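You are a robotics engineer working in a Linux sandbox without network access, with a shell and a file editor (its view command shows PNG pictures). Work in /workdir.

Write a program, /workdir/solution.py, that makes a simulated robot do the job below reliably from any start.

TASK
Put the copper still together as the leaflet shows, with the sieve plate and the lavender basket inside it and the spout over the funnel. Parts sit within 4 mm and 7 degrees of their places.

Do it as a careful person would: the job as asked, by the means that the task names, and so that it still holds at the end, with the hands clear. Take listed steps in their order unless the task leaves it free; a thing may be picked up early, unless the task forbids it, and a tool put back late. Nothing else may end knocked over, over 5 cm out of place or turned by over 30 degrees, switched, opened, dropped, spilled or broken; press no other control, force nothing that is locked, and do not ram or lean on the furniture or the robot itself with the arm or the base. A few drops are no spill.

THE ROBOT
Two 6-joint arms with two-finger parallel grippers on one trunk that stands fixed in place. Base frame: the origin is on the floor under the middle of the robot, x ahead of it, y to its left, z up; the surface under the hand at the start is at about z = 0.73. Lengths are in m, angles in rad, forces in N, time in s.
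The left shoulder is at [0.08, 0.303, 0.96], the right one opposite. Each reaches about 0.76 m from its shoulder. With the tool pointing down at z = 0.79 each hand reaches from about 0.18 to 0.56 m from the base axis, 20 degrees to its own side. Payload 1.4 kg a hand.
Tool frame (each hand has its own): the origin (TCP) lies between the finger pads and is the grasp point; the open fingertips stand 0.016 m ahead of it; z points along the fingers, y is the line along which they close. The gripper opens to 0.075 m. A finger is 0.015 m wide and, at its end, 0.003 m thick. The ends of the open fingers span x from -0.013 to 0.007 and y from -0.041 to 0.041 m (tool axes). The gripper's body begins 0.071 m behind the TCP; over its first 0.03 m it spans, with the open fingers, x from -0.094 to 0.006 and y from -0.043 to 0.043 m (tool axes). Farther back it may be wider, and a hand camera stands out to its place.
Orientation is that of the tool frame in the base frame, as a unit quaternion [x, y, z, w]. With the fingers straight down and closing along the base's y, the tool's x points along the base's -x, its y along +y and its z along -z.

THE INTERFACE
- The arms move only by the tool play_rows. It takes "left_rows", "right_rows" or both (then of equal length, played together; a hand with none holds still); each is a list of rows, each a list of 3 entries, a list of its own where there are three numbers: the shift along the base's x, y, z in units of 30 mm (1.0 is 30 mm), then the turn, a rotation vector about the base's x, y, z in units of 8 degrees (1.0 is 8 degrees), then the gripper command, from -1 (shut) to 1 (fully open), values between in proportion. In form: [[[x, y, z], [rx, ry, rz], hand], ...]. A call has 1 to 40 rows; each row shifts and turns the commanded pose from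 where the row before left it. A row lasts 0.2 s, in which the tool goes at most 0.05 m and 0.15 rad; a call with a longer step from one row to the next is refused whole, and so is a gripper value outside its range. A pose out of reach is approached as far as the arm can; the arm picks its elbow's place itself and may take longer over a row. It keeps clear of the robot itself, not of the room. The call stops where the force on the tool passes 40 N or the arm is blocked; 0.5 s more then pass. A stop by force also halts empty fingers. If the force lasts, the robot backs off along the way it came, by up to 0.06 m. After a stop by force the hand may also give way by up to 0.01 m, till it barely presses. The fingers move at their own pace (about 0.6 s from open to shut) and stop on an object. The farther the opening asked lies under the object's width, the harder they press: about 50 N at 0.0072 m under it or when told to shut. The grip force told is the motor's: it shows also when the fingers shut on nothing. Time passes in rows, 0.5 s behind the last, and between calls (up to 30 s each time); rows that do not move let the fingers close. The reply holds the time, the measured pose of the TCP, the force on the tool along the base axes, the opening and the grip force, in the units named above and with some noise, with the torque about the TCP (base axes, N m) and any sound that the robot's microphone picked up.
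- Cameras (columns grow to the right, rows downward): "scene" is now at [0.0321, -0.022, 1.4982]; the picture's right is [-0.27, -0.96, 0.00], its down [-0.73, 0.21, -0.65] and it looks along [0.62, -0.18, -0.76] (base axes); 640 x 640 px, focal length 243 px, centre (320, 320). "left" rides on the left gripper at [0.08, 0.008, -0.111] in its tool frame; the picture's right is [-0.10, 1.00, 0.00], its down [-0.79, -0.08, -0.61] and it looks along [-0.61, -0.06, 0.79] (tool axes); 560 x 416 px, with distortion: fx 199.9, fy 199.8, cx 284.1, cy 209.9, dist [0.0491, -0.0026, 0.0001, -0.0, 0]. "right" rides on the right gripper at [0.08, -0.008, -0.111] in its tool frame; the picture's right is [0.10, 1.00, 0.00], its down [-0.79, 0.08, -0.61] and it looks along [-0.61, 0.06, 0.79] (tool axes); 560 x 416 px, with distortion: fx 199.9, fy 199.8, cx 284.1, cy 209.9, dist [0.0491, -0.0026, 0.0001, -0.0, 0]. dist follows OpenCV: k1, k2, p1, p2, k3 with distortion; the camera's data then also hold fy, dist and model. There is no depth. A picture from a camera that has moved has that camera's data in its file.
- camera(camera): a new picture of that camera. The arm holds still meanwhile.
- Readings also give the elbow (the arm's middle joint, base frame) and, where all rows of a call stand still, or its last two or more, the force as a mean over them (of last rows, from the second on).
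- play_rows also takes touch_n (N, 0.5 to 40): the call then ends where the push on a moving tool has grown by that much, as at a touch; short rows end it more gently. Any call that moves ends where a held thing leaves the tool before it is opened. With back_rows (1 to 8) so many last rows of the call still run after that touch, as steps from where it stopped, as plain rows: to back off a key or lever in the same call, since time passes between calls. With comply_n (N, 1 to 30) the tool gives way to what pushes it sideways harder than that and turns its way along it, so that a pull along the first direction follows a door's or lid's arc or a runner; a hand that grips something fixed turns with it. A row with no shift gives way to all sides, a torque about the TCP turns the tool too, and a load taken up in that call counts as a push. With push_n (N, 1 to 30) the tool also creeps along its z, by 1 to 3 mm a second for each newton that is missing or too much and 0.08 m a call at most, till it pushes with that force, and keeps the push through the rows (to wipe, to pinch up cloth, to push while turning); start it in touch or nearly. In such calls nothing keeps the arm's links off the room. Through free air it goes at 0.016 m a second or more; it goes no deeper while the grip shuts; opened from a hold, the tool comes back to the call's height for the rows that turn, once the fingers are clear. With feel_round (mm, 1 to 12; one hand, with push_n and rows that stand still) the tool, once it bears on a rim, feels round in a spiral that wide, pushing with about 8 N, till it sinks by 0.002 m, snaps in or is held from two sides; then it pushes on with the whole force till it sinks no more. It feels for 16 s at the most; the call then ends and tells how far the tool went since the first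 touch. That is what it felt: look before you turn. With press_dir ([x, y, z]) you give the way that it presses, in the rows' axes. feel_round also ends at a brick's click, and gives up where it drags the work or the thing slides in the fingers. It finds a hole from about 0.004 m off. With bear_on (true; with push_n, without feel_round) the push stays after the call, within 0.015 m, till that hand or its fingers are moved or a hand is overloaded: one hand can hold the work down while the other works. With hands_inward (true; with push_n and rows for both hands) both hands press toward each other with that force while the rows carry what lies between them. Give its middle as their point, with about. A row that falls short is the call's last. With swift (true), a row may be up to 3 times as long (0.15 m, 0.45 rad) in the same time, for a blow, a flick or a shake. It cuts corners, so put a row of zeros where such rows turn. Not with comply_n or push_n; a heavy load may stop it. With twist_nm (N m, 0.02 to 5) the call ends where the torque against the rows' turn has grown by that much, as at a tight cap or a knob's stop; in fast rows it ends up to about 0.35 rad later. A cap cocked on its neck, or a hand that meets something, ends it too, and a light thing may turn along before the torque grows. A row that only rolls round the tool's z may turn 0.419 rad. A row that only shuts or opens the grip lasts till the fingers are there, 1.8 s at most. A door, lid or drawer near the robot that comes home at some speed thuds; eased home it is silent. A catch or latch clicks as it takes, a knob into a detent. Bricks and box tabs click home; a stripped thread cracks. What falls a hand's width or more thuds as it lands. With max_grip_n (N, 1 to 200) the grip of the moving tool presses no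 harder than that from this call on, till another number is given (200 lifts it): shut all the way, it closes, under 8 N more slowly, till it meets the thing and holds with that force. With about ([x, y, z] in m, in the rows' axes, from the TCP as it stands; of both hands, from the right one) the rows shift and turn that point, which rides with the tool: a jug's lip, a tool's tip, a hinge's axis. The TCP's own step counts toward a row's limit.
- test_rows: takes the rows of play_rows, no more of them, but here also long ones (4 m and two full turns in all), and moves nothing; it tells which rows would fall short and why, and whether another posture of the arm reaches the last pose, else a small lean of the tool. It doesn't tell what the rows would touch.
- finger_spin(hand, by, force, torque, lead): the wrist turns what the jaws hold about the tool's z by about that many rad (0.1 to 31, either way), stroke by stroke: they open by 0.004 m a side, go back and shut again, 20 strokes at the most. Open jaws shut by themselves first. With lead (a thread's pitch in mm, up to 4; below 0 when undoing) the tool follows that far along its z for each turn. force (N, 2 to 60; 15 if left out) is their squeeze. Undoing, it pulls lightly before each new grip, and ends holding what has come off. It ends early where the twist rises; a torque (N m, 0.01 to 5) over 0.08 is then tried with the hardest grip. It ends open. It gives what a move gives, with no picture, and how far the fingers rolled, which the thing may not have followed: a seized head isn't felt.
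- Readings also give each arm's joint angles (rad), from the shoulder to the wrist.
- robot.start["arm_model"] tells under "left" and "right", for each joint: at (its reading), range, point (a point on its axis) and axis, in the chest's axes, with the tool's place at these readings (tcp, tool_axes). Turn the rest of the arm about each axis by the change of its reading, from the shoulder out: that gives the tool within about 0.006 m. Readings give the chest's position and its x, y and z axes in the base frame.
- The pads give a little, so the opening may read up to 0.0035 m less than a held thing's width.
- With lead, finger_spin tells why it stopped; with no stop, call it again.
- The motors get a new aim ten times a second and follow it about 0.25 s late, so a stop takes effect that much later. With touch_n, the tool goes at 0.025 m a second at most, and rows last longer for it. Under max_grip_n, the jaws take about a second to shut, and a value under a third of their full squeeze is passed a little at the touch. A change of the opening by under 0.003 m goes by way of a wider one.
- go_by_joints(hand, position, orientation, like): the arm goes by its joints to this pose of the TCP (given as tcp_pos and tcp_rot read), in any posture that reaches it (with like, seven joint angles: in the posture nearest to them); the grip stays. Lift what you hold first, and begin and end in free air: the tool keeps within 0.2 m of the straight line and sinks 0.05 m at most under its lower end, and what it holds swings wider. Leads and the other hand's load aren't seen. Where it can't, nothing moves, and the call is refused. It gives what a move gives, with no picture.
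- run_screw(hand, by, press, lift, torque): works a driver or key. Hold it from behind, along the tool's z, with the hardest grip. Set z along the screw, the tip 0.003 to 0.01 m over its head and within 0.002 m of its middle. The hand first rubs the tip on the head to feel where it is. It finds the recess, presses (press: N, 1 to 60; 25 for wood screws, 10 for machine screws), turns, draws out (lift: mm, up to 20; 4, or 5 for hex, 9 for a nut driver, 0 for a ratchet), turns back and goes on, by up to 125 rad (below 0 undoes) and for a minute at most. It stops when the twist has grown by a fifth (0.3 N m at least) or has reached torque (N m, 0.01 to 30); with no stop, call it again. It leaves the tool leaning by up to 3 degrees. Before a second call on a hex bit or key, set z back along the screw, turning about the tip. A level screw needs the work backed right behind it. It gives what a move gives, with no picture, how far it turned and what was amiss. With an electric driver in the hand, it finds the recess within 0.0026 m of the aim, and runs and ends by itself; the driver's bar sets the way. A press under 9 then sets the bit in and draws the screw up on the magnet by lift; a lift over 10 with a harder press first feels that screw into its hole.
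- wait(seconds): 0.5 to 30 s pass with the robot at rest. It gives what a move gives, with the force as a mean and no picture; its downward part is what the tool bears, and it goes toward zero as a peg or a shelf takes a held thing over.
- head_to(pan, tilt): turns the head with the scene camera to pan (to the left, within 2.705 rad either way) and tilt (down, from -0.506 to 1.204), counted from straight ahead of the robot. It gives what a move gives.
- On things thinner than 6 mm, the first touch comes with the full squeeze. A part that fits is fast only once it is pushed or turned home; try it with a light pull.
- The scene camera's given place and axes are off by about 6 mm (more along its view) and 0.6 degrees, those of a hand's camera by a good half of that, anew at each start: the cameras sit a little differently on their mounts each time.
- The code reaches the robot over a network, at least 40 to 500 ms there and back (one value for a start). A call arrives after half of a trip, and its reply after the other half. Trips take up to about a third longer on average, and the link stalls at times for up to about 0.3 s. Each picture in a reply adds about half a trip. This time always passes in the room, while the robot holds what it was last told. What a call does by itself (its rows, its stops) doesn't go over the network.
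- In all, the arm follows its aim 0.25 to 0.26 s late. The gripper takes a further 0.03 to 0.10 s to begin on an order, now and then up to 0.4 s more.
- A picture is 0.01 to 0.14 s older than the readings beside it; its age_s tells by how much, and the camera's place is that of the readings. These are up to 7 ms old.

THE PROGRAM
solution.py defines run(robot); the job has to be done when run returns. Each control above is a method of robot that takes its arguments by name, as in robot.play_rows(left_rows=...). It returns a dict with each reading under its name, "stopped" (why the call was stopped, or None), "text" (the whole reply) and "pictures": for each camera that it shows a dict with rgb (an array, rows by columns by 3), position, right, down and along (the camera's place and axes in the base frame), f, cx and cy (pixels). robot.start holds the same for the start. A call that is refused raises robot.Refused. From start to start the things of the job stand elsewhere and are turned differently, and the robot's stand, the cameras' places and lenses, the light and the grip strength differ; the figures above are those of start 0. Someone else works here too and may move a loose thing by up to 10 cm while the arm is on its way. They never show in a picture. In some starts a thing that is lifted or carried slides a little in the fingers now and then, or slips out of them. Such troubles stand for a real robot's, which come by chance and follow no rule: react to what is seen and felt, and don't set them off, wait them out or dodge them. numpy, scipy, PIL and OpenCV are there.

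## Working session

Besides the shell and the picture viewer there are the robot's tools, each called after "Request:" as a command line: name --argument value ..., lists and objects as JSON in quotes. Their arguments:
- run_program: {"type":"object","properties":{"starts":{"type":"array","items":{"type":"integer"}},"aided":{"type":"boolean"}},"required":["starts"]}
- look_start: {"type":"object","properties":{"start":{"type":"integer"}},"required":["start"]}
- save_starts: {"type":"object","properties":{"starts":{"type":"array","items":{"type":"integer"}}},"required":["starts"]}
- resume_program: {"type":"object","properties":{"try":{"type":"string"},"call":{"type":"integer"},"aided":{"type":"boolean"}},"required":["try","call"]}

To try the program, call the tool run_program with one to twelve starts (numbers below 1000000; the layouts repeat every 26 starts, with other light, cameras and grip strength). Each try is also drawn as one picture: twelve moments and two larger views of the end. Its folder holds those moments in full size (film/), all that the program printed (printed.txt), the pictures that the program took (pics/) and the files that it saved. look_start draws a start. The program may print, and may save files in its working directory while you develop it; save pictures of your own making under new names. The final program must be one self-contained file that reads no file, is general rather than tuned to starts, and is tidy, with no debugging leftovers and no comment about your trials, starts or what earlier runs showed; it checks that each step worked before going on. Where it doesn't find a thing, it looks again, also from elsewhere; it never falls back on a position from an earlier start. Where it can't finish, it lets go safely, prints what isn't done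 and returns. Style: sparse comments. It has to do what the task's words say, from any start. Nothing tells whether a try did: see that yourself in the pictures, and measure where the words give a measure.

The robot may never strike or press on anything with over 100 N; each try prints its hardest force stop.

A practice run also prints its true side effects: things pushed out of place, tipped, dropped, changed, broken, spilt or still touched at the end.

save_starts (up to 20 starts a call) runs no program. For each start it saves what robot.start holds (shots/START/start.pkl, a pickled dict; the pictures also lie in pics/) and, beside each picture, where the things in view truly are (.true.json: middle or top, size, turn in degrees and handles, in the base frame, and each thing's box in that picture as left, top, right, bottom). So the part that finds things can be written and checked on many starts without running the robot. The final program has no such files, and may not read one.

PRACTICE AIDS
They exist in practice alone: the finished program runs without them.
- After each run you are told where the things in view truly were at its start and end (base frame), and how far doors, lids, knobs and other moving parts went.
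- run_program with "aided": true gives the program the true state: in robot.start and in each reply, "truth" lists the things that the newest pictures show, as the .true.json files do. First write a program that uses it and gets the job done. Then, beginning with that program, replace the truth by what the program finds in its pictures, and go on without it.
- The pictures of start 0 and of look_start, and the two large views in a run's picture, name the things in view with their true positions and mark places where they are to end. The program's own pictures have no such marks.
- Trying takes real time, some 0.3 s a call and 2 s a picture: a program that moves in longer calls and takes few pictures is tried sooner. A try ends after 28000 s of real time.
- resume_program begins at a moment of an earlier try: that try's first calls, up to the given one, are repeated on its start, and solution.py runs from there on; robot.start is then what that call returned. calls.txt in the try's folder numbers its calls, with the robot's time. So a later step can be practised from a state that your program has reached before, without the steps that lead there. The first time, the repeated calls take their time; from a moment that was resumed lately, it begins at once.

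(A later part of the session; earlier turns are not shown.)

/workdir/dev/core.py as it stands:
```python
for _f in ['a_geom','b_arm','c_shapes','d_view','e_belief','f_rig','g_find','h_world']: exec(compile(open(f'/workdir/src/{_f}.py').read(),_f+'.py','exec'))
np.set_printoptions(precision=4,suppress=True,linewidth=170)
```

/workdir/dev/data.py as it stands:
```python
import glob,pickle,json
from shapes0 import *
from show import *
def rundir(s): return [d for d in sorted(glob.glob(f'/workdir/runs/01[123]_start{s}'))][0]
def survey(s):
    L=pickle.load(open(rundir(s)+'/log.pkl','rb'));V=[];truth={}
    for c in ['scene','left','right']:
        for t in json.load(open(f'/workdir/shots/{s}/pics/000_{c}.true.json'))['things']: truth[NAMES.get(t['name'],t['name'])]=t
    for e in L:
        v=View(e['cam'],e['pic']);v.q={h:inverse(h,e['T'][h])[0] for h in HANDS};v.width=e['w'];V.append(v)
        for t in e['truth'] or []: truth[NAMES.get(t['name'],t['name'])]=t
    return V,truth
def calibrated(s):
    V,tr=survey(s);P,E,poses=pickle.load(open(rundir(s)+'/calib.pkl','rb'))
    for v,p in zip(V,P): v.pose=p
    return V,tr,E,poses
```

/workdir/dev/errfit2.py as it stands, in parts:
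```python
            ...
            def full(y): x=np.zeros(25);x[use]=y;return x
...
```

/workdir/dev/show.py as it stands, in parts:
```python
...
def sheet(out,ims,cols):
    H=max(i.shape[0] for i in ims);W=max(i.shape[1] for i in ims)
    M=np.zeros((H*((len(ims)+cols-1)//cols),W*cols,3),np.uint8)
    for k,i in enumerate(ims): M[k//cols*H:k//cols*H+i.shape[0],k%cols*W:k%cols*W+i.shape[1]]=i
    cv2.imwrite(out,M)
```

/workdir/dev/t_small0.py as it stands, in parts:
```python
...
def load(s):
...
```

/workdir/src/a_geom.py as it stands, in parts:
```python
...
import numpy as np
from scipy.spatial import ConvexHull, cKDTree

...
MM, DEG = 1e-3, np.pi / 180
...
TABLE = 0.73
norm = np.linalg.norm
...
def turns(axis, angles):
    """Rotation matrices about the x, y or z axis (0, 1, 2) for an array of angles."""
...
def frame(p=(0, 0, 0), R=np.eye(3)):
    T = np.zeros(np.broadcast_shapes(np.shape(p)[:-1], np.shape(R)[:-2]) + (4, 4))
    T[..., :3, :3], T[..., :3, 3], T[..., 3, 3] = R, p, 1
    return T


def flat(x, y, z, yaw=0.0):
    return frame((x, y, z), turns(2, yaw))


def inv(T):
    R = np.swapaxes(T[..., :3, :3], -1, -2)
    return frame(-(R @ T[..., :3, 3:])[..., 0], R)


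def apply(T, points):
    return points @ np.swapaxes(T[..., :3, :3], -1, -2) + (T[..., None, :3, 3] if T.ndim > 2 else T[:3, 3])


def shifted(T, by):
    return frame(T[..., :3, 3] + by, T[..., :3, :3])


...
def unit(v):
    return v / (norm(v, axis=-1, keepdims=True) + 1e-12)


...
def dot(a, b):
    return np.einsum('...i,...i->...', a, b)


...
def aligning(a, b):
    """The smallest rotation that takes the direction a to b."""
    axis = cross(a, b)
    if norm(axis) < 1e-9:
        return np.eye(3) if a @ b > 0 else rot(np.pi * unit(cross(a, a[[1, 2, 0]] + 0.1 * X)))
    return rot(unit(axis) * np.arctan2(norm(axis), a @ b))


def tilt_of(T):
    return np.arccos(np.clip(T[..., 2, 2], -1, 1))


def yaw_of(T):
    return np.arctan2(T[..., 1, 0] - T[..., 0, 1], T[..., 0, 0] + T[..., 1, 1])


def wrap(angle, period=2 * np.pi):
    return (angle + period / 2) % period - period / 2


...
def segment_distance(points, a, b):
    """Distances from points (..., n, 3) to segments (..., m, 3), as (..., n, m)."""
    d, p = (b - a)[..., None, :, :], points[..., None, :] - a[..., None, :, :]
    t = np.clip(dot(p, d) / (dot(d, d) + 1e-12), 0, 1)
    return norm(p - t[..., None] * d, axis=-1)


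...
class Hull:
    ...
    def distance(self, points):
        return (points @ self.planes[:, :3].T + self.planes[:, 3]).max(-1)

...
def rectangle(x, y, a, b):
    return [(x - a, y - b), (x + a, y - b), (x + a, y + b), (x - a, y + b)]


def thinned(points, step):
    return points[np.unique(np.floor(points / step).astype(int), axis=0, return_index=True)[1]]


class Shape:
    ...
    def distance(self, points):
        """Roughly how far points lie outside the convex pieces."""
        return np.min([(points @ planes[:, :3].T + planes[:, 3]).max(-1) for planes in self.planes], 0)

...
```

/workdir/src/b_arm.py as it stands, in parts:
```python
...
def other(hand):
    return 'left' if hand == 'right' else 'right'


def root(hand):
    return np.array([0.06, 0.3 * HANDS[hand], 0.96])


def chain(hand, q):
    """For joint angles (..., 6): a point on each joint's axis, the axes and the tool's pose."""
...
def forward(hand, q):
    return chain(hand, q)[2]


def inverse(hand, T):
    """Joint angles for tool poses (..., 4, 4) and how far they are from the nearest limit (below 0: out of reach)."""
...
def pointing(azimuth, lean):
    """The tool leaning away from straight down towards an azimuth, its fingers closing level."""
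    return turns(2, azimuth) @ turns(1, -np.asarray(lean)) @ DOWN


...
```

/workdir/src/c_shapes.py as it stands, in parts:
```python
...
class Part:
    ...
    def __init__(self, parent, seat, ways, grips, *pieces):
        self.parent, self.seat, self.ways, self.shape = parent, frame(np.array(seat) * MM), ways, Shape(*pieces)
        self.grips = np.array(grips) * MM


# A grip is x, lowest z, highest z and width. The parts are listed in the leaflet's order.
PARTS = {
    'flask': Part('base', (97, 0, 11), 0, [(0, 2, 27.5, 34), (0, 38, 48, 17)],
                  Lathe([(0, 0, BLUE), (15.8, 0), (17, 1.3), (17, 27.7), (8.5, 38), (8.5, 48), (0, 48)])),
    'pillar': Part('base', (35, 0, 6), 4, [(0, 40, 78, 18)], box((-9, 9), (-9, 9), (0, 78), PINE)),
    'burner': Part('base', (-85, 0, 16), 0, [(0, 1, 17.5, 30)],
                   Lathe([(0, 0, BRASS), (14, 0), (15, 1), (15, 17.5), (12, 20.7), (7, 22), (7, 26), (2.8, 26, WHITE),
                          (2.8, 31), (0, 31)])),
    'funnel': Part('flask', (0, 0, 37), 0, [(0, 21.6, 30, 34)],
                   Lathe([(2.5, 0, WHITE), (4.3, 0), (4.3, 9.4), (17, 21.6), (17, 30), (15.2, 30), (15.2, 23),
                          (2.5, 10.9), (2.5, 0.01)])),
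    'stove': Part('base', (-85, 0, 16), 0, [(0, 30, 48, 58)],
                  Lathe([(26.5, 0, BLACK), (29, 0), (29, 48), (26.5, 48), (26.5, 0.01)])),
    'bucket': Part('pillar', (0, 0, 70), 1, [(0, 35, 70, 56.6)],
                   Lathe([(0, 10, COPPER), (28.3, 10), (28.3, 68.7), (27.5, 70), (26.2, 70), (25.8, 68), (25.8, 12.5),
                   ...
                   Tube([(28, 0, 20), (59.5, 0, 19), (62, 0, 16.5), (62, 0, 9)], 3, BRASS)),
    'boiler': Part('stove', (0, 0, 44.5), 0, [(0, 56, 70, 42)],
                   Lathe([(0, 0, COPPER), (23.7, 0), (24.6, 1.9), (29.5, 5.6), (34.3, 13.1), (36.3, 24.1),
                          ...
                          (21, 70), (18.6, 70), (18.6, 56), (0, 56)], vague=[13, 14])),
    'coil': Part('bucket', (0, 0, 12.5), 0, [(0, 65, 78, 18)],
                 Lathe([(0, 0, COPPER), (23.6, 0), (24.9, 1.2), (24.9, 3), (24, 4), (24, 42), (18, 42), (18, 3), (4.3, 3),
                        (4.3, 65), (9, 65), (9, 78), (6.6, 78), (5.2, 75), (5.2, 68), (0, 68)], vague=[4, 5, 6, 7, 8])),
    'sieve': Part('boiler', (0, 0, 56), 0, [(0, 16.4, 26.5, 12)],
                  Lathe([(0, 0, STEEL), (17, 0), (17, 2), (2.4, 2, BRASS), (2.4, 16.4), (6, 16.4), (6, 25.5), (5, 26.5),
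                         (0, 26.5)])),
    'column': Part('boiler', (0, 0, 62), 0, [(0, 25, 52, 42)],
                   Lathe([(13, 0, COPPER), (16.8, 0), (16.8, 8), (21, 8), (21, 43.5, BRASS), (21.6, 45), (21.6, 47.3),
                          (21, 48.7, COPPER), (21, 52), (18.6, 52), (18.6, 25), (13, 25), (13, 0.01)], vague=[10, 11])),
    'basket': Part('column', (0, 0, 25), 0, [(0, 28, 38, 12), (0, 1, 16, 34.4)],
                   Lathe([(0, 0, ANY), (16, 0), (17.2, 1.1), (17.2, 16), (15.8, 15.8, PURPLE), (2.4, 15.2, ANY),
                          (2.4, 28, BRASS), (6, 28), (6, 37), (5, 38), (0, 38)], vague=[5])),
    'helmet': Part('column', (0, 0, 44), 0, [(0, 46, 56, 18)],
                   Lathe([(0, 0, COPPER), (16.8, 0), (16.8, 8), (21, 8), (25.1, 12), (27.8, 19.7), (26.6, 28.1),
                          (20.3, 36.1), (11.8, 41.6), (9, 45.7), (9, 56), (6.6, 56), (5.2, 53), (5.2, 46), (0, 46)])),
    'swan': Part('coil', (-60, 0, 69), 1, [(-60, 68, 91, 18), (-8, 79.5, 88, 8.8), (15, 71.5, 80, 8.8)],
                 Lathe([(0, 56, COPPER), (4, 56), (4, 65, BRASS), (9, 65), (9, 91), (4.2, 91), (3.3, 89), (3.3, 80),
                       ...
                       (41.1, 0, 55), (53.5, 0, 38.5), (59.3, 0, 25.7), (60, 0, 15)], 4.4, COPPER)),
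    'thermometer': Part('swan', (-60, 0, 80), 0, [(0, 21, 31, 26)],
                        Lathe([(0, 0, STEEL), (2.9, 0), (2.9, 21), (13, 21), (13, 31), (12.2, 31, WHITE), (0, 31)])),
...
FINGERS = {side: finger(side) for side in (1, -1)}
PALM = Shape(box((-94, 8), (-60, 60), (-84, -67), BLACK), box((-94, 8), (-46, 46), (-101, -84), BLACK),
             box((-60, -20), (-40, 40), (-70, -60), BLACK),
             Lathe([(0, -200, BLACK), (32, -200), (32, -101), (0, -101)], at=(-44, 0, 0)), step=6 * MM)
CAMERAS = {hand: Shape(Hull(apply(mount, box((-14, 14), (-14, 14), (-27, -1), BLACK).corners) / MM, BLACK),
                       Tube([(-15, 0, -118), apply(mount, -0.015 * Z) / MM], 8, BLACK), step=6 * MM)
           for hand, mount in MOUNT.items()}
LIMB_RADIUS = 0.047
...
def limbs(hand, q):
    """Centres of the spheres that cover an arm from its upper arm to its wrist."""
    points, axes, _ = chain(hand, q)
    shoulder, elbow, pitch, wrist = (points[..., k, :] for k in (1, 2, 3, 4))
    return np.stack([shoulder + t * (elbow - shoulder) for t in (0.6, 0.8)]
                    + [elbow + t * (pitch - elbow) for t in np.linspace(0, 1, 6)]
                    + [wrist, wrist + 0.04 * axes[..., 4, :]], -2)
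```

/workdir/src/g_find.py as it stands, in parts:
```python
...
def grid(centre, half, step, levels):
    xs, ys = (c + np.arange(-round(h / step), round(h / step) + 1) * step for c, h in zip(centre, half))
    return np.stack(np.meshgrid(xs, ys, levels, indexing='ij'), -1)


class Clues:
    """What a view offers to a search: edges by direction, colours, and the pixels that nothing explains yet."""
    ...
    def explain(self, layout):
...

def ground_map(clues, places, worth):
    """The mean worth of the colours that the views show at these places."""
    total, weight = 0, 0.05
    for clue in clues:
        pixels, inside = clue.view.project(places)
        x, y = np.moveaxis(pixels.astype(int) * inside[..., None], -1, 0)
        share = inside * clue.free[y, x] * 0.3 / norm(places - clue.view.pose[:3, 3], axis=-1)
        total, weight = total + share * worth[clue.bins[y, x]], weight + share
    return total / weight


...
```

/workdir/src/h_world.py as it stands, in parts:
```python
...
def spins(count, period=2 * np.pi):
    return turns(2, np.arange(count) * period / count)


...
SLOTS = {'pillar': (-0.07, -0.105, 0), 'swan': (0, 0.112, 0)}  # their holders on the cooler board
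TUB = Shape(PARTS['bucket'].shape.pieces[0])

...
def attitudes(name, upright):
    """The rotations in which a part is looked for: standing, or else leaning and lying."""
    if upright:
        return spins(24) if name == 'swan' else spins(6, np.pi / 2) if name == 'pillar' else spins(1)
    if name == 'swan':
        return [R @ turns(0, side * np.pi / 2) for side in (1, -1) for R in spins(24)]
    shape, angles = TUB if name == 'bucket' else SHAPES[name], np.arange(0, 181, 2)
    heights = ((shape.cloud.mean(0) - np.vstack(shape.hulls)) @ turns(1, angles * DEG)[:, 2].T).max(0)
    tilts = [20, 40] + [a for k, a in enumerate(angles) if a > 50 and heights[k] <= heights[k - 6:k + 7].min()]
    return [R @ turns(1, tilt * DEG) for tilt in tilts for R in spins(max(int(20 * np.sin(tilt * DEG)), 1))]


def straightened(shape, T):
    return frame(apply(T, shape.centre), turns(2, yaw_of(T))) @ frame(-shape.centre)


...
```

```bash
cd /workdir; python - <<'E'
p='src/c_shapes.py';s=open(p).read()
s=s.replace('''        self.grips = np.array(grips) * MM
''','''        self.grips = [(np.array(a if np.ndim(a) else (0, 0, a)) * MM, np.array(b if np.ndim(b) else (0, 0, b)) * MM, w * MM)
                      for a, b, w in grips]
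''')
s=s.replace("# A grip is x, lowest z, highest z and width.","# A grip is a stretch of an axis and the width round it.")
import re
s=s.replace("[(0, 2, 27.5, 34), (0, 38, 48, 17)]","[(2, 27.5, 34), (38, 48, 17)]").replace("[(0, 40, 78, 18)]","[(35, 78, 18)]").replace("[(0, 1, 17.5, 30)]","[(1, 17.5, 30)]").replace("[(0, 21.6, 30, 34)]","[(21.6, 30, 34)]").replace("[(0, 30, 48, 58)]","[(26, 48, 58)]").replace("[(0, 35, 70, 56.6)]","[(32, 69, 56.6)]").replace("[(0, 56, 70, 42)]","[(56, 70, 42)]").replace("[(0, 65, 78, 18)]","[(65, 78, 18), (20, 42, 48)]").replace("[(0, 16.4, 26.5, 12)]","[(16.4, 26, 12)]").replace("[(0, 25, 52, 42)]","[(22, 52, 42)]").replace("[(0, 28, 38, 12), (0, 1, 16, 34.4)]","[(28, 37.5, 12), (1, 16, 34.4)]").replace("[(0, 46, 56, 18)]","[(46, 56, 18)]").replace("[(0, 21, 31, 26)]","[(21, 31, 26)]")
s=s.replace("[(-60, 68, 91, 18), (-8, 79.5, 88, 8.8), (15, 71.5, 80, 8.8)]","[((-60, 0, 76), (-60, 0, 91), 18), ((-20, 0, 85), (0, 0, 82.3), 8.8)]")
open(p,'w').write(s)
E
cat > src/i_plan.py <<'E'


# ---------------------------------------------------------------- obstacles and paths

CELL, RINGS = 2 * MM, (0, 1, 2, 3, 5, 8, 12, 18, 25, 35)
PARK = {hand: np.array([0.1 * side, -0.45, 2.05, 1.3, 0, 0]) for hand, side in HANDS.items()}


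class Terrain:
    """A height map of points and slabs. What is clear of it is also clear all the way up."""

    def __init__(self, points, slabs=(), floor=TABLE):
        corners = np.vstack([points[:, :2]] + [outline for outline, _ in slabs])
        self.low = corners.min(0) - 0.08
        self.size = ((corners.max(0) + 0.08 - self.low) / CELL).astype(int)
        heights = np.full(self.size, floor, np.float32)
        np.maximum.at(heights.ravel(), self.cells(points), points[:, 2])
        heights = cv2.morphologyEx(heights, cv2.MORPH_CLOSE, np.ones((3, 3)))
        for outline, top in slabs:
            inside = cv2.fillConvexPoly(np.zeros(self.size, np.uint8), ((outline - self.low) / CELL).astype(np.int32)[:, ::-1], 1)
            heights[(inside > 0) & (heights < top)] = top
        self.layers = np.empty((len(RINGS), heights.size), np.float32)
        for k in range(RINGS[-1] + 1):
            if k in RINGS:
                self.layers[RINGS.index(k)] = heights.ravel()
            heights = cv2.dilate(heights, cv2.getStructuringElement(cv2.MORPH_RECT if k % 2 else cv2.MORPH_CROSS, (3, 3)))

    def cells(self, points):
        x, y = (((points[..., k] - self.low[k]) / CELL).astype(np.int32).clip(0, self.size[k] - 1) for k in (0, 1))
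        return x * self.size[1] + y

    def room(self, points, rings=len(RINGS)):
        """At least so far are these points from everything."""
        cells, z = self.cells(points), points[..., 2].astype(np.float32)
        room = np.minimum(z - self.layers[0, cells], RINGS[rings - 1] * CELL)
        for k in range(1, rings):
            room = np.minimum(room, np.maximum(z - self.layers[k, cells], RINGS[k - 1] * CELL))
        return room


@functools.cache
def probes(hand, *widths):
    """Points on a gripper that opens to these widths, with the room that each must keep."""
    cloud = FINGERS[1].cloud
    tip = np.vstack([FINGERS[1].pieces[0].corners, thinned(cloud[cloud[:, 2] > -0.012], 7 * MM)])
    shank = np.vstack([p.corners for p in FINGERS[1].pieces[1:]] + [thinned(cloud[cloud[:, 2] < -0.012], 0.016)])
    finger_points = np.vstack([tip + Y * w / 2 for w in widths] + [np.unique(shank, axis=0) + Y * max(widths) / 2])
    body = np.vstack([PALM.cloud[PALM.cloud[:, 2] > -0.15], CAMERAS[hand].cloud])
    points = np.vstack([finger_points, finger_points * (1, -1, 1), thinned(body, 0.024), PALM.pieces[0].corners,
                        CAMERAS[hand].pieces[0].corners])
    return points, np.interp(-points[:, 2], (-0.005, 0.03, 0.07), (1.5 * MM, 4 * MM, 8 * MM))


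def arm_room(terrain, hand, q):
    """Room between an arm's links and the terrain, and between its hand and its own shoulder."""
    points, _, T = chain(hand, q)
    outer = apply(T, np.array([[0, 0, 0], [0.08, 0, -0.11], [0, 0, -0.08], [-0.08, 0, -0.08]]).reshape(4, 3))
    own = segment_distance(outer, points[..., :2, :] - [0.1 * Z, 0 * Z], points[..., 1:3, :]).min((-1, -2)) - 0.085
    ahead = dot((points[..., 4, :] - root(hand)), turns(2, q[..., 0])[..., 0]) - 0.08
    return np.minimum(terrain.room(limbs(hand, q)).min(-1) - LIMB_RADIUS, np.minimum(own, ahead))


def find_route(terrain, hand, start, goal, width, load, wanted=0.014):
    """Joint positions that lead to the goal with room to spare, or None. `load` holds points in the tool's frame."""
    points, keep = probes(hand, round(width, 3))
    points, keep = np.vstack([points, load]), np.r_[keep, np.full(len(load), 4 * MM)]

    def room(q):
        return np.minimum((terrain.room(apply(forward(hand, q), points), 8) - keep).min(-1), arm_room(terrain, hand, q))

    ends = np.array([start, goal])
    places, at_ends = forward(hand, ends)[:, :3, 3], np.minimum(room(ends), wanted) - 2.5 * MM

    def clear(a, b):
        q = np.linspace(a, b, int(abs(b - a).max() / 0.025) + 2)
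        away = norm(forward(hand, q)[:, None, :3, 3] - places, axis=2)
        return (room(q) >= np.minimum(wanted, (at_ends + 0.15 * away).min(1))).all()

    if clear(start, goal):
        return [goal]
    rng = np.random.default_rng(0)
    moved = shifted(forward(hand, ends)[:, None], rng.normal(size=(2, 100, 3)) * 0.05 + (-0.03, 0, 0.06))
    raised = shifted(forward(hand, ends)[:, None], np.outer([0.03, 0.06, 0.1, 0.15], Z))
    between = rng.dirichlet((1, 1, 0.5), 500) @ [start, goal, PARK[hand]]
    between += rng.normal(size=(500, 6)) * (0.2, 0.3, 0.3, 0.3, 0.2, 0.3) - (0, 0.15, 0.1, 0, 0, 0)
    nodes = np.vstack([inverse(hand, np.hstack([raised, moved]))[0].reshape(-1, 6), between, PARK[hand]])
    nodes = nodes[(nodes > LOWEST + 0.05).all(1) & (nodes < HIGHEST - 0.05).all(1) & (nodes[:, 2] > 0.5)]
    nodes = np.vstack([ends, nodes[room(nodes) > wanted + 4 * MM]])
    lengths, checked = norm((nodes[:, None] - nodes) * (1, 1, 0.8, 0.5, 0.5, 0.3), axis=2) + 0.15, set()
    for _ in range(400):
        before = dijkstra(lengths, indices=1, return_predecessors=True)[1]
        if before[0] < 0:
            break
        path = [0]
        while path[-1] != 1:
            path.append(before[path[-1]])
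        blocked = [leg for leg in zip(path, path[1:]) if leg not in checked and not clear(*nodes[list(leg)])]
        if not blocked:
            return nodes[path[1:]]
        checked |= set(zip(path, path[1:]))
        for a, b in blocked:
            lengths[a, b] = lengths[b, a] = 0
    return None


# ---------------------------------------------------------------- grasps and relays

AROUND = 24
SPARE = 0.018  # how much wider than a part the fingers come down
LET_GO = 0.012


class Grasps:
    """Tool poses in a part's frame, one row of them round the grip's axis for each place, depth and lean."""

    def __init__(self, name):
        part, rows = PARTS[name], []
        cloud, around = thinned(part.shape.cloud, 4 * MM), np.arange(AROUND) * 2 * np.pi / AROUND
        for a, b, width in part.grips:
            axis, length = frame(a, aligning(Z, unit(b - a))), norm(b - a)
            sites = [length / 2] if length < 0.012 else np.linspace(4 * MM, length - 4 * MM, int(length / 0.015) + 2)
            for site, depth, lean in itertools.product(sites, (1 * MM, 5.5 * MM, 10 * MM), np.arange(-130, 131, 10) * DEG):
                poses = axis @ frame(site * Z, pointing(around, lean)) @ frame(-depth * Z)
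                x, _, z = apply(inv(poses[0]), np.linspace(a, b, 30)).T
                contact = length * ((z < 0.0135) & (z > -0.015) & (x < 0.005) & (x > 0.867 * z - 0.0135)).mean()
                near = apply(inv(poses if part.ways == 1 else poses[:1]), cloud)
                near[..., 1] = abs(near[..., 1]) - width / 2
                pinched = np.min([p.distance(near).min(-1) for p in FINGERS[1].pieces[:2]], 0) < -1.2 * MM
                cost = (1 - min(contact / 0.014, 1)) * 2.5 + np.where(pinched, np.inf, np.zeros(AROUND))
                cost[(np.arange(AROUND) % 6 > 0) & (part.ways == 4)] = np.inf
                if contact > 3.5 * MM and np.isfinite(cost).any():
                    rows.append((poses, cost, width, np.array([a, b])))
        self.poses, self.cost, self.width, self.axis = map(np.array, zip(*rows))
        self.name, self.ways = name, part.ways or AROUND

    def room(self, terrain, hand, tools, rows, widths):
        room = np.zeros(len(tools))
        for width in set(self.width[rows]):
            points, keep = probes(hand, *(min(width + w, OPEN) for w in widths))
            these = np.flatnonzero(self.width[rows] == width)
            for some in np.array_split(these, len(these) // 400 + 1):
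                room[some] = (terrain.room(apply(tools[some], points), 6) - keep).min(1, initial=1)
        return room

    def own_cost(self, R, spare, rows=slice(None)):
        """What each grasp costs wherever the part rests in this rotation, the fingers coming straight down."""
        cloud, tools = PARTS[self.name].shape.cloud @ R.T, frame(R=R) @ self.poses
        lean = np.arccos(-tools[..., 2, 2].clip(-1, 1))
        cost = np.full(self.cost.shape, np.inf)
        cost[rows] = (self.cost + (lean / (45 * DEG)) ** 2 + (tools[..., 2, 1] / 0.4) ** 2)[rows]
        cost[(lean > 95 * DEG) | (abs(tools[..., 2, 1]) > 0.65)] = np.inf
        if not PARTS[self.name].ways and R[2, 2] > 0.9999:
            row = np.flatnonzero(np.isfinite(cost[:, 0]))
            which, picks = row, tools[row, 0]
        else:
            which = np.nonzero(np.isfinite(cost))
            row, picks = which[0], tools[which]
        extra = tightness(self.room(Terrain(cloud, floor=-1), 'right', picks, row, [spare]) + 1.5 * MM)
        cost[which] += extra[:, None] if which is row else extra
        return cost

    def costs(self, terrain, T, own, spare, rise):
        """The cost of every grasp for each hand with the part at T: (hands, rows, around)."""
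        costs = np.full((2, *own.shape), np.inf, np.float32)
        row, column = np.nonzero(np.isfinite(own))
        tools = T @ self.poses[row, column]
        for k, hand in enumerate(HANDS):
            q, margin = inverse(hand, np.array([tools, shifted(tools, rise * Z)]))
            margin = margin.min(0)
            good = np.flatnonzero(margin > 0.05)
            room = self.room(terrain, hand, tools[good], row[good], [0, spare])
            room = np.minimum(room, arm_room(terrain, hand, q[:, good]).min(0))
            costs[k, row[good], column[good]] = own[row[good], column[good]] + tightness(room) \
                + 3 * np.exp(-margin[good] / 0.15) + 0.15 * dot(q[0, good, 4:], q[0, good, 4:])
        return costs

    def folded(self, costs):
        """The least cost among grasps that the part's symmetry makes alike."""
        return costs.reshape(2, -1, self.ways, AROUND // self.ways).min(2)


def tightness(room):
    return np.where(room > 0, 4 * np.exp(-np.maximum(room, 0) / (2.5 * MM)), np.inf)


grasps_of = functools.cache(Grasps)
E
sed -i "s/^from scipy.spatial import ConvexHull, cKDTree/from scipy.sparse.csgraph import dijkstra\nfrom scipy.spatial import ConvexHull/" src/a_geom.py
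sed -i "s/'h_world'\]/'h_world','i_plan']/" dev/core.py
cd dev; cat > t_g.py <<'E'
from data import *
import time
for n in PARTS:
    t=time.time();g=grasps_of(n);t1=time.time();o=g.own_cost(np.eye(3),SPARE);print(n,g.poses.shape,np.isfinite(g.cost).sum(),np.isfinite(o).sum(),o.min().round(2),'%.2f %.2f'%(t1-t,time.time()-t1))
print(probes('right',.03,.05)[0].shape)
E
python t_g.py
```

```text
flask (286, 24, 4, 4) 6864 4992 0.55 0.06 0.01
pillar (324, 24, 4, 4) 1296 912 0.51 0.07 0.03
burner (243, 24, 4, 4) 5832 4104 0.55 0.06 0.01
funnel (81, 24, 4, 4) 1944 1368 1.41 0.02 0.00
stove (243, 24, 4, 4) 5832 4104 0.51 0.10 0.01
bucket (324, 24, 4, 4) 7440 5273 0.55 2.61 0.13
boiler (62, 24, 4, 4) 1488 1272 1.19 0.07 0.01
coil (381, 24, 4, 4) 9144 6792 0.51 0.19 0.01
sieve (68, 24, 4, 4) 1632 1296 1.19 0.02 0.01
column (324, 24, 4, 4) 7776 5472 0.51 0.12 0.01
basket (306, 24, 4, 4) 7344 5400 0.51 0.08 0.01
helmet (42, 24, 4, 4) 1008 816 1.82 0.03 0.00
swan (484, 24, 4, 4) 6932 2334 0.41 1.14 0.09
thermometer (81, 24, 4, 4) 1944 1368 1.12 0.02 0.01
(449, 3)
```

```bash
cd /workdir; python - <<'E'
p='src/i_plan.py';s=open(p).read()
i=s.index("def arm_room");j=s.index("def find_route")
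s=s[:i]+'''def bulk(hand, q):
    """Centres of spheres that cover a gripper roughly."""
    return apply(forward(hand, q), np.array([[0, 0, -0.01], [0.05, 0, -0.11], [-0.01, 0, -0.08], [-0.07, 0, -0.08]]))


def arm_room(terrain, hand, q):
    """Room between an arm's links and the terrain, its own shoulder and the other arm, which is parked."""
    points, gripper, links, idle = chain(hand, q)[0], bulk(hand, q), limbs(hand, q), other(hand)
    own = segment_distance(gripper, points[..., :2, :] - [0.1 * Z, 0 * Z], points[..., 1:3, :]).min((-1, -2)) - 0.1
    parked = np.vstack([bulk(idle, PARK[idle]), limbs(idle, PARK[idle])[::2]])
    apart = norm(np.concatenate([gripper, links[..., -3:, :]], -2)[..., None, :] - parked, axis=-1).min((-1, -2)) - 0.14
    ahead = dot(points[..., 4, :] - root(hand), turns(2, q[..., 0])[..., 0]) - 0.08
    return np.min([terrain.room(links).min(-1) - LIMB_RADIUS, own, apart, ahead], 0)


'''+s[j:]
s=s.replace('''    def own_cost(self, R, spare, rows=slice(None)):''','''    def own_cost(self, R, spare):''')
s=s.replace('''        cost = np.full(self.cost.shape, np.inf)
        cost[rows] = (self.cost + (lean / (45 * DEG)) ** 2 + (tools[..., 2, 1] / 0.4) ** 2)[rows]
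''','''        cost = self.cost + (lean / (45 * DEG)) ** 2 + (tools[..., 2, 1] / 0.4) ** 2
''')
s+='''


def standing(name, R, spot):
    """The pose of a part in this rotation with its middle over a spot and its lowest point on it."""
    shape = SHAPES[name]
    return frame(spot - np.r_[(R @ shape.centre)[:2], (np.vstack(shape.hulls) @ R[2]).min()], R)


def plan_transfer(name, T, goal, terrain, spots):
    """The next carry that brings a part nearer to its goal, if need be by way of free spots.

    Returns the cost, the hand, the grasp, its row, the part's pose at release and whether that is the goal.
    """
    grasps = grasps_of(name)
    take = grasps.costs(terrain, T, grasps.own_cost(T[:3, :3], SPARE), SPARE, 0.07)
    first = grasps.folded(take)

    def step(target, put, cost, final):
        k, row, fold = np.unravel_index((first + grasps.folded(put)).argmin(), first.shape)
        a, b = (fold + c[k, row, fold::first.shape[2]].argmin() * first.shape[2] for c in (take, put))
        return cost, list(HANDS)[k], grasps.poses[row, a], row, target @ flat(0, 0, 0, (b - a) * 2 * np.pi / AROUND), final

    best, last = (np.inf,), np.zeros_like(first)
    if goal is not None:
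        put = grasps.costs(terrain, goal, grasps.own_cost(goal[:3, :3], LET_GO), LET_GO, 0.035)
        last = grasps.folded(put)
        best = step(goal, put, (first + last).min(), True)
    stops, penalty = [], 6 if name in TOPPLY else 3
    for group in relay_attitudes(name, T) if np.isfinite(first).any() and np.isfinite(last).any() else ():
        if best[0] < (13 if not stops else 22):
            break
        for release, rest, yaws in group:
            own = grasps.own_cost(release, LET_GO), grasps.own_cost(rest, SPARE)
            for spot, R in itertools.product(spots(), spins(yaws)):
                target = standing(name, R @ release, spot)
                put = grasps.costs(terrain, target, own[0], LET_GO, 0.04)
                again = grasps.costs(terrain, standing(name, R @ rest, spot), own[1], SPARE, 0.07)
                stops.append((target, put, grasps.folded(put).ravel() + penalty + 2 * (release is not rest), grasps.folded(again).ravel()))
        if stops:
            puts, takes = (np.array([stop[k] for stop in stops]) for k in (2, 3))
            onward = (takes + last.ravel()).min(1) if goal is not None else np.zeros(len(stops))
            onward = np.minimum(onward, (takes + (puts + onward[:, None]).min(0)).min(1))
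            total = (first.ravel() + puts).min(1) + onward
            if total.min() < best[0]:
                best = step(*stops[total.argmin()][:2], total.min(), False)
    return best if np.isfinite(best[0]) else None


TOPPLY = ('funnel', 'thermometer', 'pillar')
SQUAT = ('burner', 'basket', 'sieve', 'flask', 'stove', 'bucket', 'coil')


def relay_attitudes(name, T):
    """Groups of ways to put a part down for a while: its rotation at release and at rest, and how many yaws to try."""
    if name == 'swan':
        return []
    upright = np.eye(3)
    lying = [turns(1, tilt * DEG) for tilt in rest_tilts(name) if tilt < 170]
    if name == 'bucket':
        lying = [T[:3, :3]] * int(abs(tilt_of(T) - np.pi / 2) < 0.1)
    rocking = [(turns(1, 20 * DEG), upright, 6)] * (name in SQUAT and not PARTS[name].ways)
    return [[(upright, upright, {0: 1, 4: 5, 1: 8}[PARTS[name].ways])], rocking + [(R, R, 8) for R in lying]]
'''
open(p,'w').write(s)

p='src/h_world.py';s=open(p).read()
i=s.index("    shape, angles = TUB if");j=s.index("def straightened")
s=s[:i]+'''    return [R @ turns(1, tilt * DEG) for tilt in [20, 40] + rest_tilts(name)
            for R in spins(max(int(20 * np.sin(tilt * DEG)), 1))]


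def rest_tilts(name):
    """The tilts other than upright at which a part can lie on a level surface, in degrees."""
    shape, angles = TUB if name == 'bucket' else SHAPES[name], np.arange(0, 181, 2)
    heights = ((shape.cloud.mean(0) - np.vstack(shape.hulls)) @ turns(1, angles * DEG)[:, 2].T).max(0)
    return [a for k, a in enumerate(angles) if a > 50 and heights[k] <= heights[k - 6:k + 7].min()]


'''+s[j:]
s+='''
    def find_cloth(self, clues):
        """Models green cloth as a mound over its footprint."""
        self.explain(clues)
        places = self.places(0.003, [0.01])[:, :, 0]
        green = ground_map(clues, places, LIKENESS[GREEN] ** 2, False) > 0.5
        depth = cv2.distanceTransform(cv2.morphologyEx(green.astype(np.uint8), cv2.MORPH_OPEN, np.ones((5, 5))), cv2.DIST_L2, 3)
        self.cloth = (places + Z * np.minimum(0.003 * 1.6 * depth, 0.11)[..., None])[depth > 0]

    def terrain(self, without=(), floor=TABLE):
        belief = self.belief
        points = [apply(T, SHAPES[name].cloud) for name, T in belief.pose.items()
                  if name not in (*without, 'table', *belief.holder)]
        y = belief.pose['table'][1, 3] if 'table' in belief.pose else -0.03
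        slabs = [(rectangle(0, 0, 0.168, 0.445), 0.842), (rectangle(-0.02, 0, 0.13, 0.12), 2),
                 (rectangle(0.35, y - 0.62, 0.55, 0.05), 2), (rectangle(0.45, y + 0.7, 0.45, 0.05), 0.95)]
        return Terrain(np.vstack(points + [self.cloth]), [(np.array(outline), top) for outline, top in slabs], floor)

    def free_spots(self, name, terrain, count=14):
        """Level spots with room for a part, well spread, away from the base and the table's edge."""
        belief, reach = self.belief, SHAPES[name].radius
        spots = grid(belief.pose['table'][:2, 3], (0.31, 0.49), 0.01, [0]).reshape(-1, 3)
        ring = np.vstack([spins(16)[:, 0] * r for r in np.linspace(0, 0.8 * reach + 0.006, 6)])
        heights = terrain.layers[0, terrain.cells(spots[:, None] + ring)]
        spots[:, 2] = heights[:, 0]
        good = (np.ptp(heights, axis=1) < MM) & (spots[:, 2] < TABLE + 0.02)
        good &= SHAPES['base'].distance(apply(inv(belief.pose['base']), spots)) > reach + 0.02
        for x, y, r in RECESSES * ('boiler board' in belief.pose):
            for side in (1, -1):
                good &= norm(spots - apply(belief.pose['boiler board'], side * np.array([x, y, 0])), axis=1) > r + reach
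        spots = spots[good & (np.min([norm(spots - root(hand), axis=1) for hand in HANDS], 0) < 0.58)]
        merit = terrain.room(spots + 0.035 * Z + (TABLE + 0.016 - spots[:, 2:]) * Z) - 0.05 * norm(spots[:, :2] - (0.38, -0.05), axis=1)
        chosen = []
        while len(chosen) < count and len(spots):
            chosen.append(spots[merit.argmax()])
            far = norm(spots - chosen[-1], axis=1) > 0.06
            spots, merit = spots[far], merit[far]
        return chosen

    def goal(self, name):
        """Where a part belongs, given where the parts under it are."""
        pose, part = self.belief.pose, PARTS[name]
        yaw, parent = yaw_of(pose['base']), pose[part.parent]
        if name == 'swan':
            inlet, outlet = apply(pose['helmet'], 0.056 * Z), apply(parent, part.seat[:3, 3] * Z)
            return flat(*(inlet + outlet)[:2] / 2, outlet[2], np.arctan2(*(outlet - inlet)[1::-1]))
        if name == 'bucket':
            yaw += wrap(yaw_of(parent) - yaw, np.pi / 2)
        return flat(*apply(parent, part.seat[:3, 3]), yaw)
'''
s=s.replace("TUB = Shape(","RECESSES = [(-0.052, 0.092, 0.03), (0.052, 0.092, 0.02), (0.052, -0.005, 0.02)]\nTUB = Shape(")
open(p,'w').write(s)
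p='src/g_find.py';s=open(p).read()
s=s.replace("def ground_map(clues, places, worth):","def ground_map(clues, places, worth, unexplained=True):")
s=s.replace("share = inside * clue.free[y, x] * 0.3","share = inside * (clue.free[y, x] | (clue.green[y, x] & (not unexplained))) * 0.3")
open(p,'w').write(s)
E
cd dev; cat > t_plan.py <<'E'
from t_small0 import *
for s in map(int,sys.argv[1:]):
    V,tr,W,G=load(s);W.belief=B=pickle.load(open(rundir(s)+'/stage2.pkl','rb'))[0]
    W.find_cloth([Clues(v) for v in V]);out='%2d'%s;t0=time.time();q=dict(PARK)
    for n in PARTS:
        for k in range(4):
            t=time.time();ter=W.terrain([n]);T=B.pose[n]
            p=plan_transfer(n,T,W.goal(n),ter,functools.cache(lambda:W.free_spots(n,ter)))
            if not p: out+=' | %s NONE'%n;B.pose[n]=W.goal(n);break
            c,h,g,row,U,final=p;w=grasps_of(n).width[row]
            a,b=inverse(h,shifted(T@g,.07*Z))[0],inverse(h,shifted(U@g,.035*Z))[0]
            r1=find_route(W.terrain(),h,q[h],a,min(w+SPARE,OPEN),np.zeros((0,3)));r2=find_route(ter,h,a,b,w,apply(inv(g),thinned(SHAPES[n].cloud,.008)));q[h]=b;q[other(h)]=PARK[other(h)]
            if not final or c>10 or r1 is None or r2 is None or time.time()-t>4: out+=' | %s %s%s c%.0f l%.0f,%.0f r%s%s %.0fs'%(n,h[0],'' if final else '>t%.0f'%(tilt_of(U)/DEG),c,180-tilt_of(T@g)/DEG,180-tilt_of(U@g)/DEG,'X' if r1 is None else len(r1),'X' if r2 is None else len(r2),time.time()-t)
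            B.pose[n]=U if final or tilt_of(U)>.5 else standing(n,turns(2,yaw_of(U)),np.r_[apply(U,SHAPES[n].centre)[:2],apply(U,SHAPES[n].cloud)[:,2].min()])
            if final: break
    print(out,'%.0fs'%(time.time()-t0),flush=True)
E
export OMP_NUM_THREADS=1; (timeout 560 python t_plan.py $(seq 0 12) > /tmp/o1 2>&1 & timeout 560 python t_plan.py $(seq 13 25) > /tmp/o2 2>&1; wait); cat /tmp/o1 /tmp/o2
```

```text
 0 13s
 1 | burner l>t0 c15 l10,10 r12 4s 12s
 2 8s
 3 | flask NONE | burner l>t90 c31 l23,20 r11 27s | burner l>t20 c18 l30,40 r22 26s 60s
 4 7s
 5 6s
 6 7s
 7 | burner l c12 l40,40 r12 0s 5s
 8 | bucket r>t0 c10 l30,30 r12 24s | column l>t0 c15 l60,60 r11 4s | swan NONE 38s
 9 | burner l>t20 c21 l35,50 r13 23s 28s
10 | basket r c9 l30,30 rXX 8s 14s
11 | funnel NONE 9s
12 | funnel r c11 l50,50 r22 0s | bucket r>t89 c20 l31,31 r21 25s | bucket r>t0 c11 l29,60 r22 24s | column r c5 l30,30 rXX 10s 65s
13 | flask r>t90 c16 l21,20 r13 31s | burner l c11 l20,20 r11 0s | bucket r>t89 c12 l22,22 r11 37s 78s
14 | burner l c8 l0,0 r1X 5s | boiler l c6 l30,30 r1X 6s | coil r>t92 c11 l0,2 r11 29s | sieve l c7 l2,10 r1X 5s | column l c4 l10,10 rX2 5s | basket l c7 l10,10 r2X 4s | helmet l c6 l21,20 rX2 5s 64s
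15 | flask r>t90 c16 l6,0 r12 27s 34s
16 7s
17 | basket l>t90 c17 l8,20 r21 26s 31s
18 | burner r c12 l27,40 r21 0s 5s
19 | flask r>t90 c17 l29,30 r12 21s | burner l>t90 c19 l4,10 r11 23s | burner r c10 l50,40 r12 0s 51s
20 6s
21 6s
22 | flask r>t90 c13 l1,0 r11 20s 26s
23 | flask r>t90 c14 l7,10 r12 19s | burner l>t0 c16 l20,20 r11 3s | stove l c5 l20,20 r1X 4s | boiler l c7 l20,20 r1X 5s | basket l c9 l20,20 r1X 3s | helmet l c7 l40,40 rX2 3s 40s
24 4s
25 | bucket r>t91 c15 l20,20 r12 23s | bucket l c8 l32,60 rX2 3s 31s
```

```bash
cd /workdir/dev; cat > t_plan2.py <<'E'
from t_small0 import *
def state(s,n):
    V,tr,W,G=load(s);W.belief=B=pickle.load(open(rundir(s)+'/stage2.pkl','rb'))[0];W.find_cloth([Clues(v) for v in V])
    for m in PARTS:
        if m==n: break
        B.pose[m]=W.goal(m)
    return W,B,V
if __name__=='__main__':
  ims=[]
  for a in sys.argv[1:]:
    s,n=a.split(':');s=int(s);W,B,V=state(s,n);ter=W.terrain([n]);g=grasps_of(n)
    for T,sp,rise in ((B.pose[n],SPARE,.07),(W.goal(n),LET_GO,.035)):
        own=g.own_cost(T[:3,:3],sp);c=g.costs(ter,T,own,sp,rise);print(a,T[:3,3],'yaw %.0f tilt %.0f'%(yaw_of(T)/DEG,tilt_of(T)/DEG),'feasible',np.isfinite(c).sum((1,2)),c.min((1,2)))
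        row,col=np.nonzero(np.isfinite(own));tools=T@g.poses[row,col]
        for h in HANDS:
            q,m=inverse(h,np.array([tools,shifted(tools,rise*Z)]));ok=m.min(0)>.05
            if ok.any():
                r=g.room(ter,h,tools[ok],row[ok],[0,sp]);ar=arm_room(ter,h,q[:,ok]).min(0);print('   ',h,'ik',(m[0]>.05).sum(),ok.sum(),'room',r.max().round(4),'arm',ar.max().round(4),'both',np.minimum(r,ar).max().round(4))
            else: print('   ',h,'ik',(m[0]>.05).sum(),m.max(1))
    H=ter.layers[0].reshape(ter.size);im=cv2.applyColorMap(np.clip((H-.73)/.2*255,0,255).astype(np.uint8),cv2.COLORMAP_TURBO)
    for p in apply(B.pose[n],SHAPES[n].cloud): im.reshape(-1,3)[ter.cells(p)]=255
    ims.append(np.ascontiguousarray(im[100::][::-1,::-1]))
  sheet('../pics/a.png',ims,2)
E
python t_plan2.py 3:flask 8:swan 11:funnel 10:basket 14:boiler 12:column
```

```text
3:flask [ 0.6034 -0.2676  0.746 ] yaw -4 tilt 90 feasible [0 0] [inf inf]
    left ik 0 [-0.125 -0.125]
    right ik 74 63 room -0.0009 arm 0.023 both -0.0009
3:flask [ 0.5515 -0.0759  0.7405] yaw -5 tilt 0 feasible [ 43 197] [3.9656 2.9681]
    left ik 512 509 room 0.008 arm 0.023 both 0.008
    right ik 1015 990 room 0.008 arm 0.023 both 0.008
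8:swan [ 0.6017 -0.6165  0.738 ] yaw -90 tilt 0 feasible [ 0 27] [   inf 4.7113]
    left ik 0 [-0.125 -0.125]
    right ik 207 181 room 0.008 arm 0.023 both 0.008
8:swan [ 0.5435 -0.3566  0.8876] yaw 76 tilt 0 feasible [  0 215] [   inf 3.2267]
    left ik 0 [-0.125 -0.125]
    right ik 332 217 room 0.008 arm 0.023 both 0.008
11:funnel [ 0.1743 -0.2622  0.737 ] yaw 0 tilt 0 feasible [0 0] [inf inf]
    left ik 190 184 room -0.0862 arm -0.011 both -0.0862
    right ik 630 609 room -0.0703 arm 0.0215 both -0.0703
11:funnel [0.4414 0.1105 0.7779] yaw 75 tilt 0 feasible [395  94] [2.394  3.1827]
    left ik 518 508 room 0.008 arm 0.023 both 0.008
    right ik 213 201 room 0.0079 arm 0.023 both 0.0057
10:basket [0.3263 0.1528 0.731 ] yaw 0 tilt 0 feasible [720 110] [1.3954 2.8315]
    left ik 2396 2351 room 0.008 arm 0.023 both 0.008
    right ik 1409 1214 room 0.008 arm 0.023 both 0.008
10:basket [ 0.4594 -0.1832  0.8773] yaw -89 tilt 0 feasible [ 20 143] [6.757  5.2986]
    left ik 492 445 room 0.0005 arm 0.023 both 0.0005
    right ik 2013 1848 room 0.0005 arm 0.023 both 0.0005
14:boiler [0.5897 0.4149 0.731 ] yaw -0 tilt 0 feasible [145   0] [2.3724    inf]
    left ik 267 241 room 0.008 arm 0.023 both 0.008
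    right ik 0 [-0.125 -0.125]
14:boiler [ 0.2633 -0.0426  0.7899] yaw 55 tilt 0 feasible [118 329] [2.5959 2.2949]
    left ik 500 471 room 0.008 arm 0.023 both 0.008
    right ik 548 525 room 0.008 arm 0.023 both 0.008
12:column [0.3124 0.1659 0.7286] yaw -0 tilt 0 feasible [1543  213] [0.6961 2.4435]
    left ik 2469 2370 room 0.008 arm 0.023 both 0.008
    right ik 1263 1194 room 0.008 arm 0.023 both 0.008
12:column [ 0.5244 -0.2119  0.8524] yaw -95 tilt 0 feasible [ 234 1252] [4.5504 1.7868]
    left ik 268 258 room 0.008 arm 0.023 both 0.008
    right ik 1709 1472 room 0.008 arm 0.023 both 0.008
```

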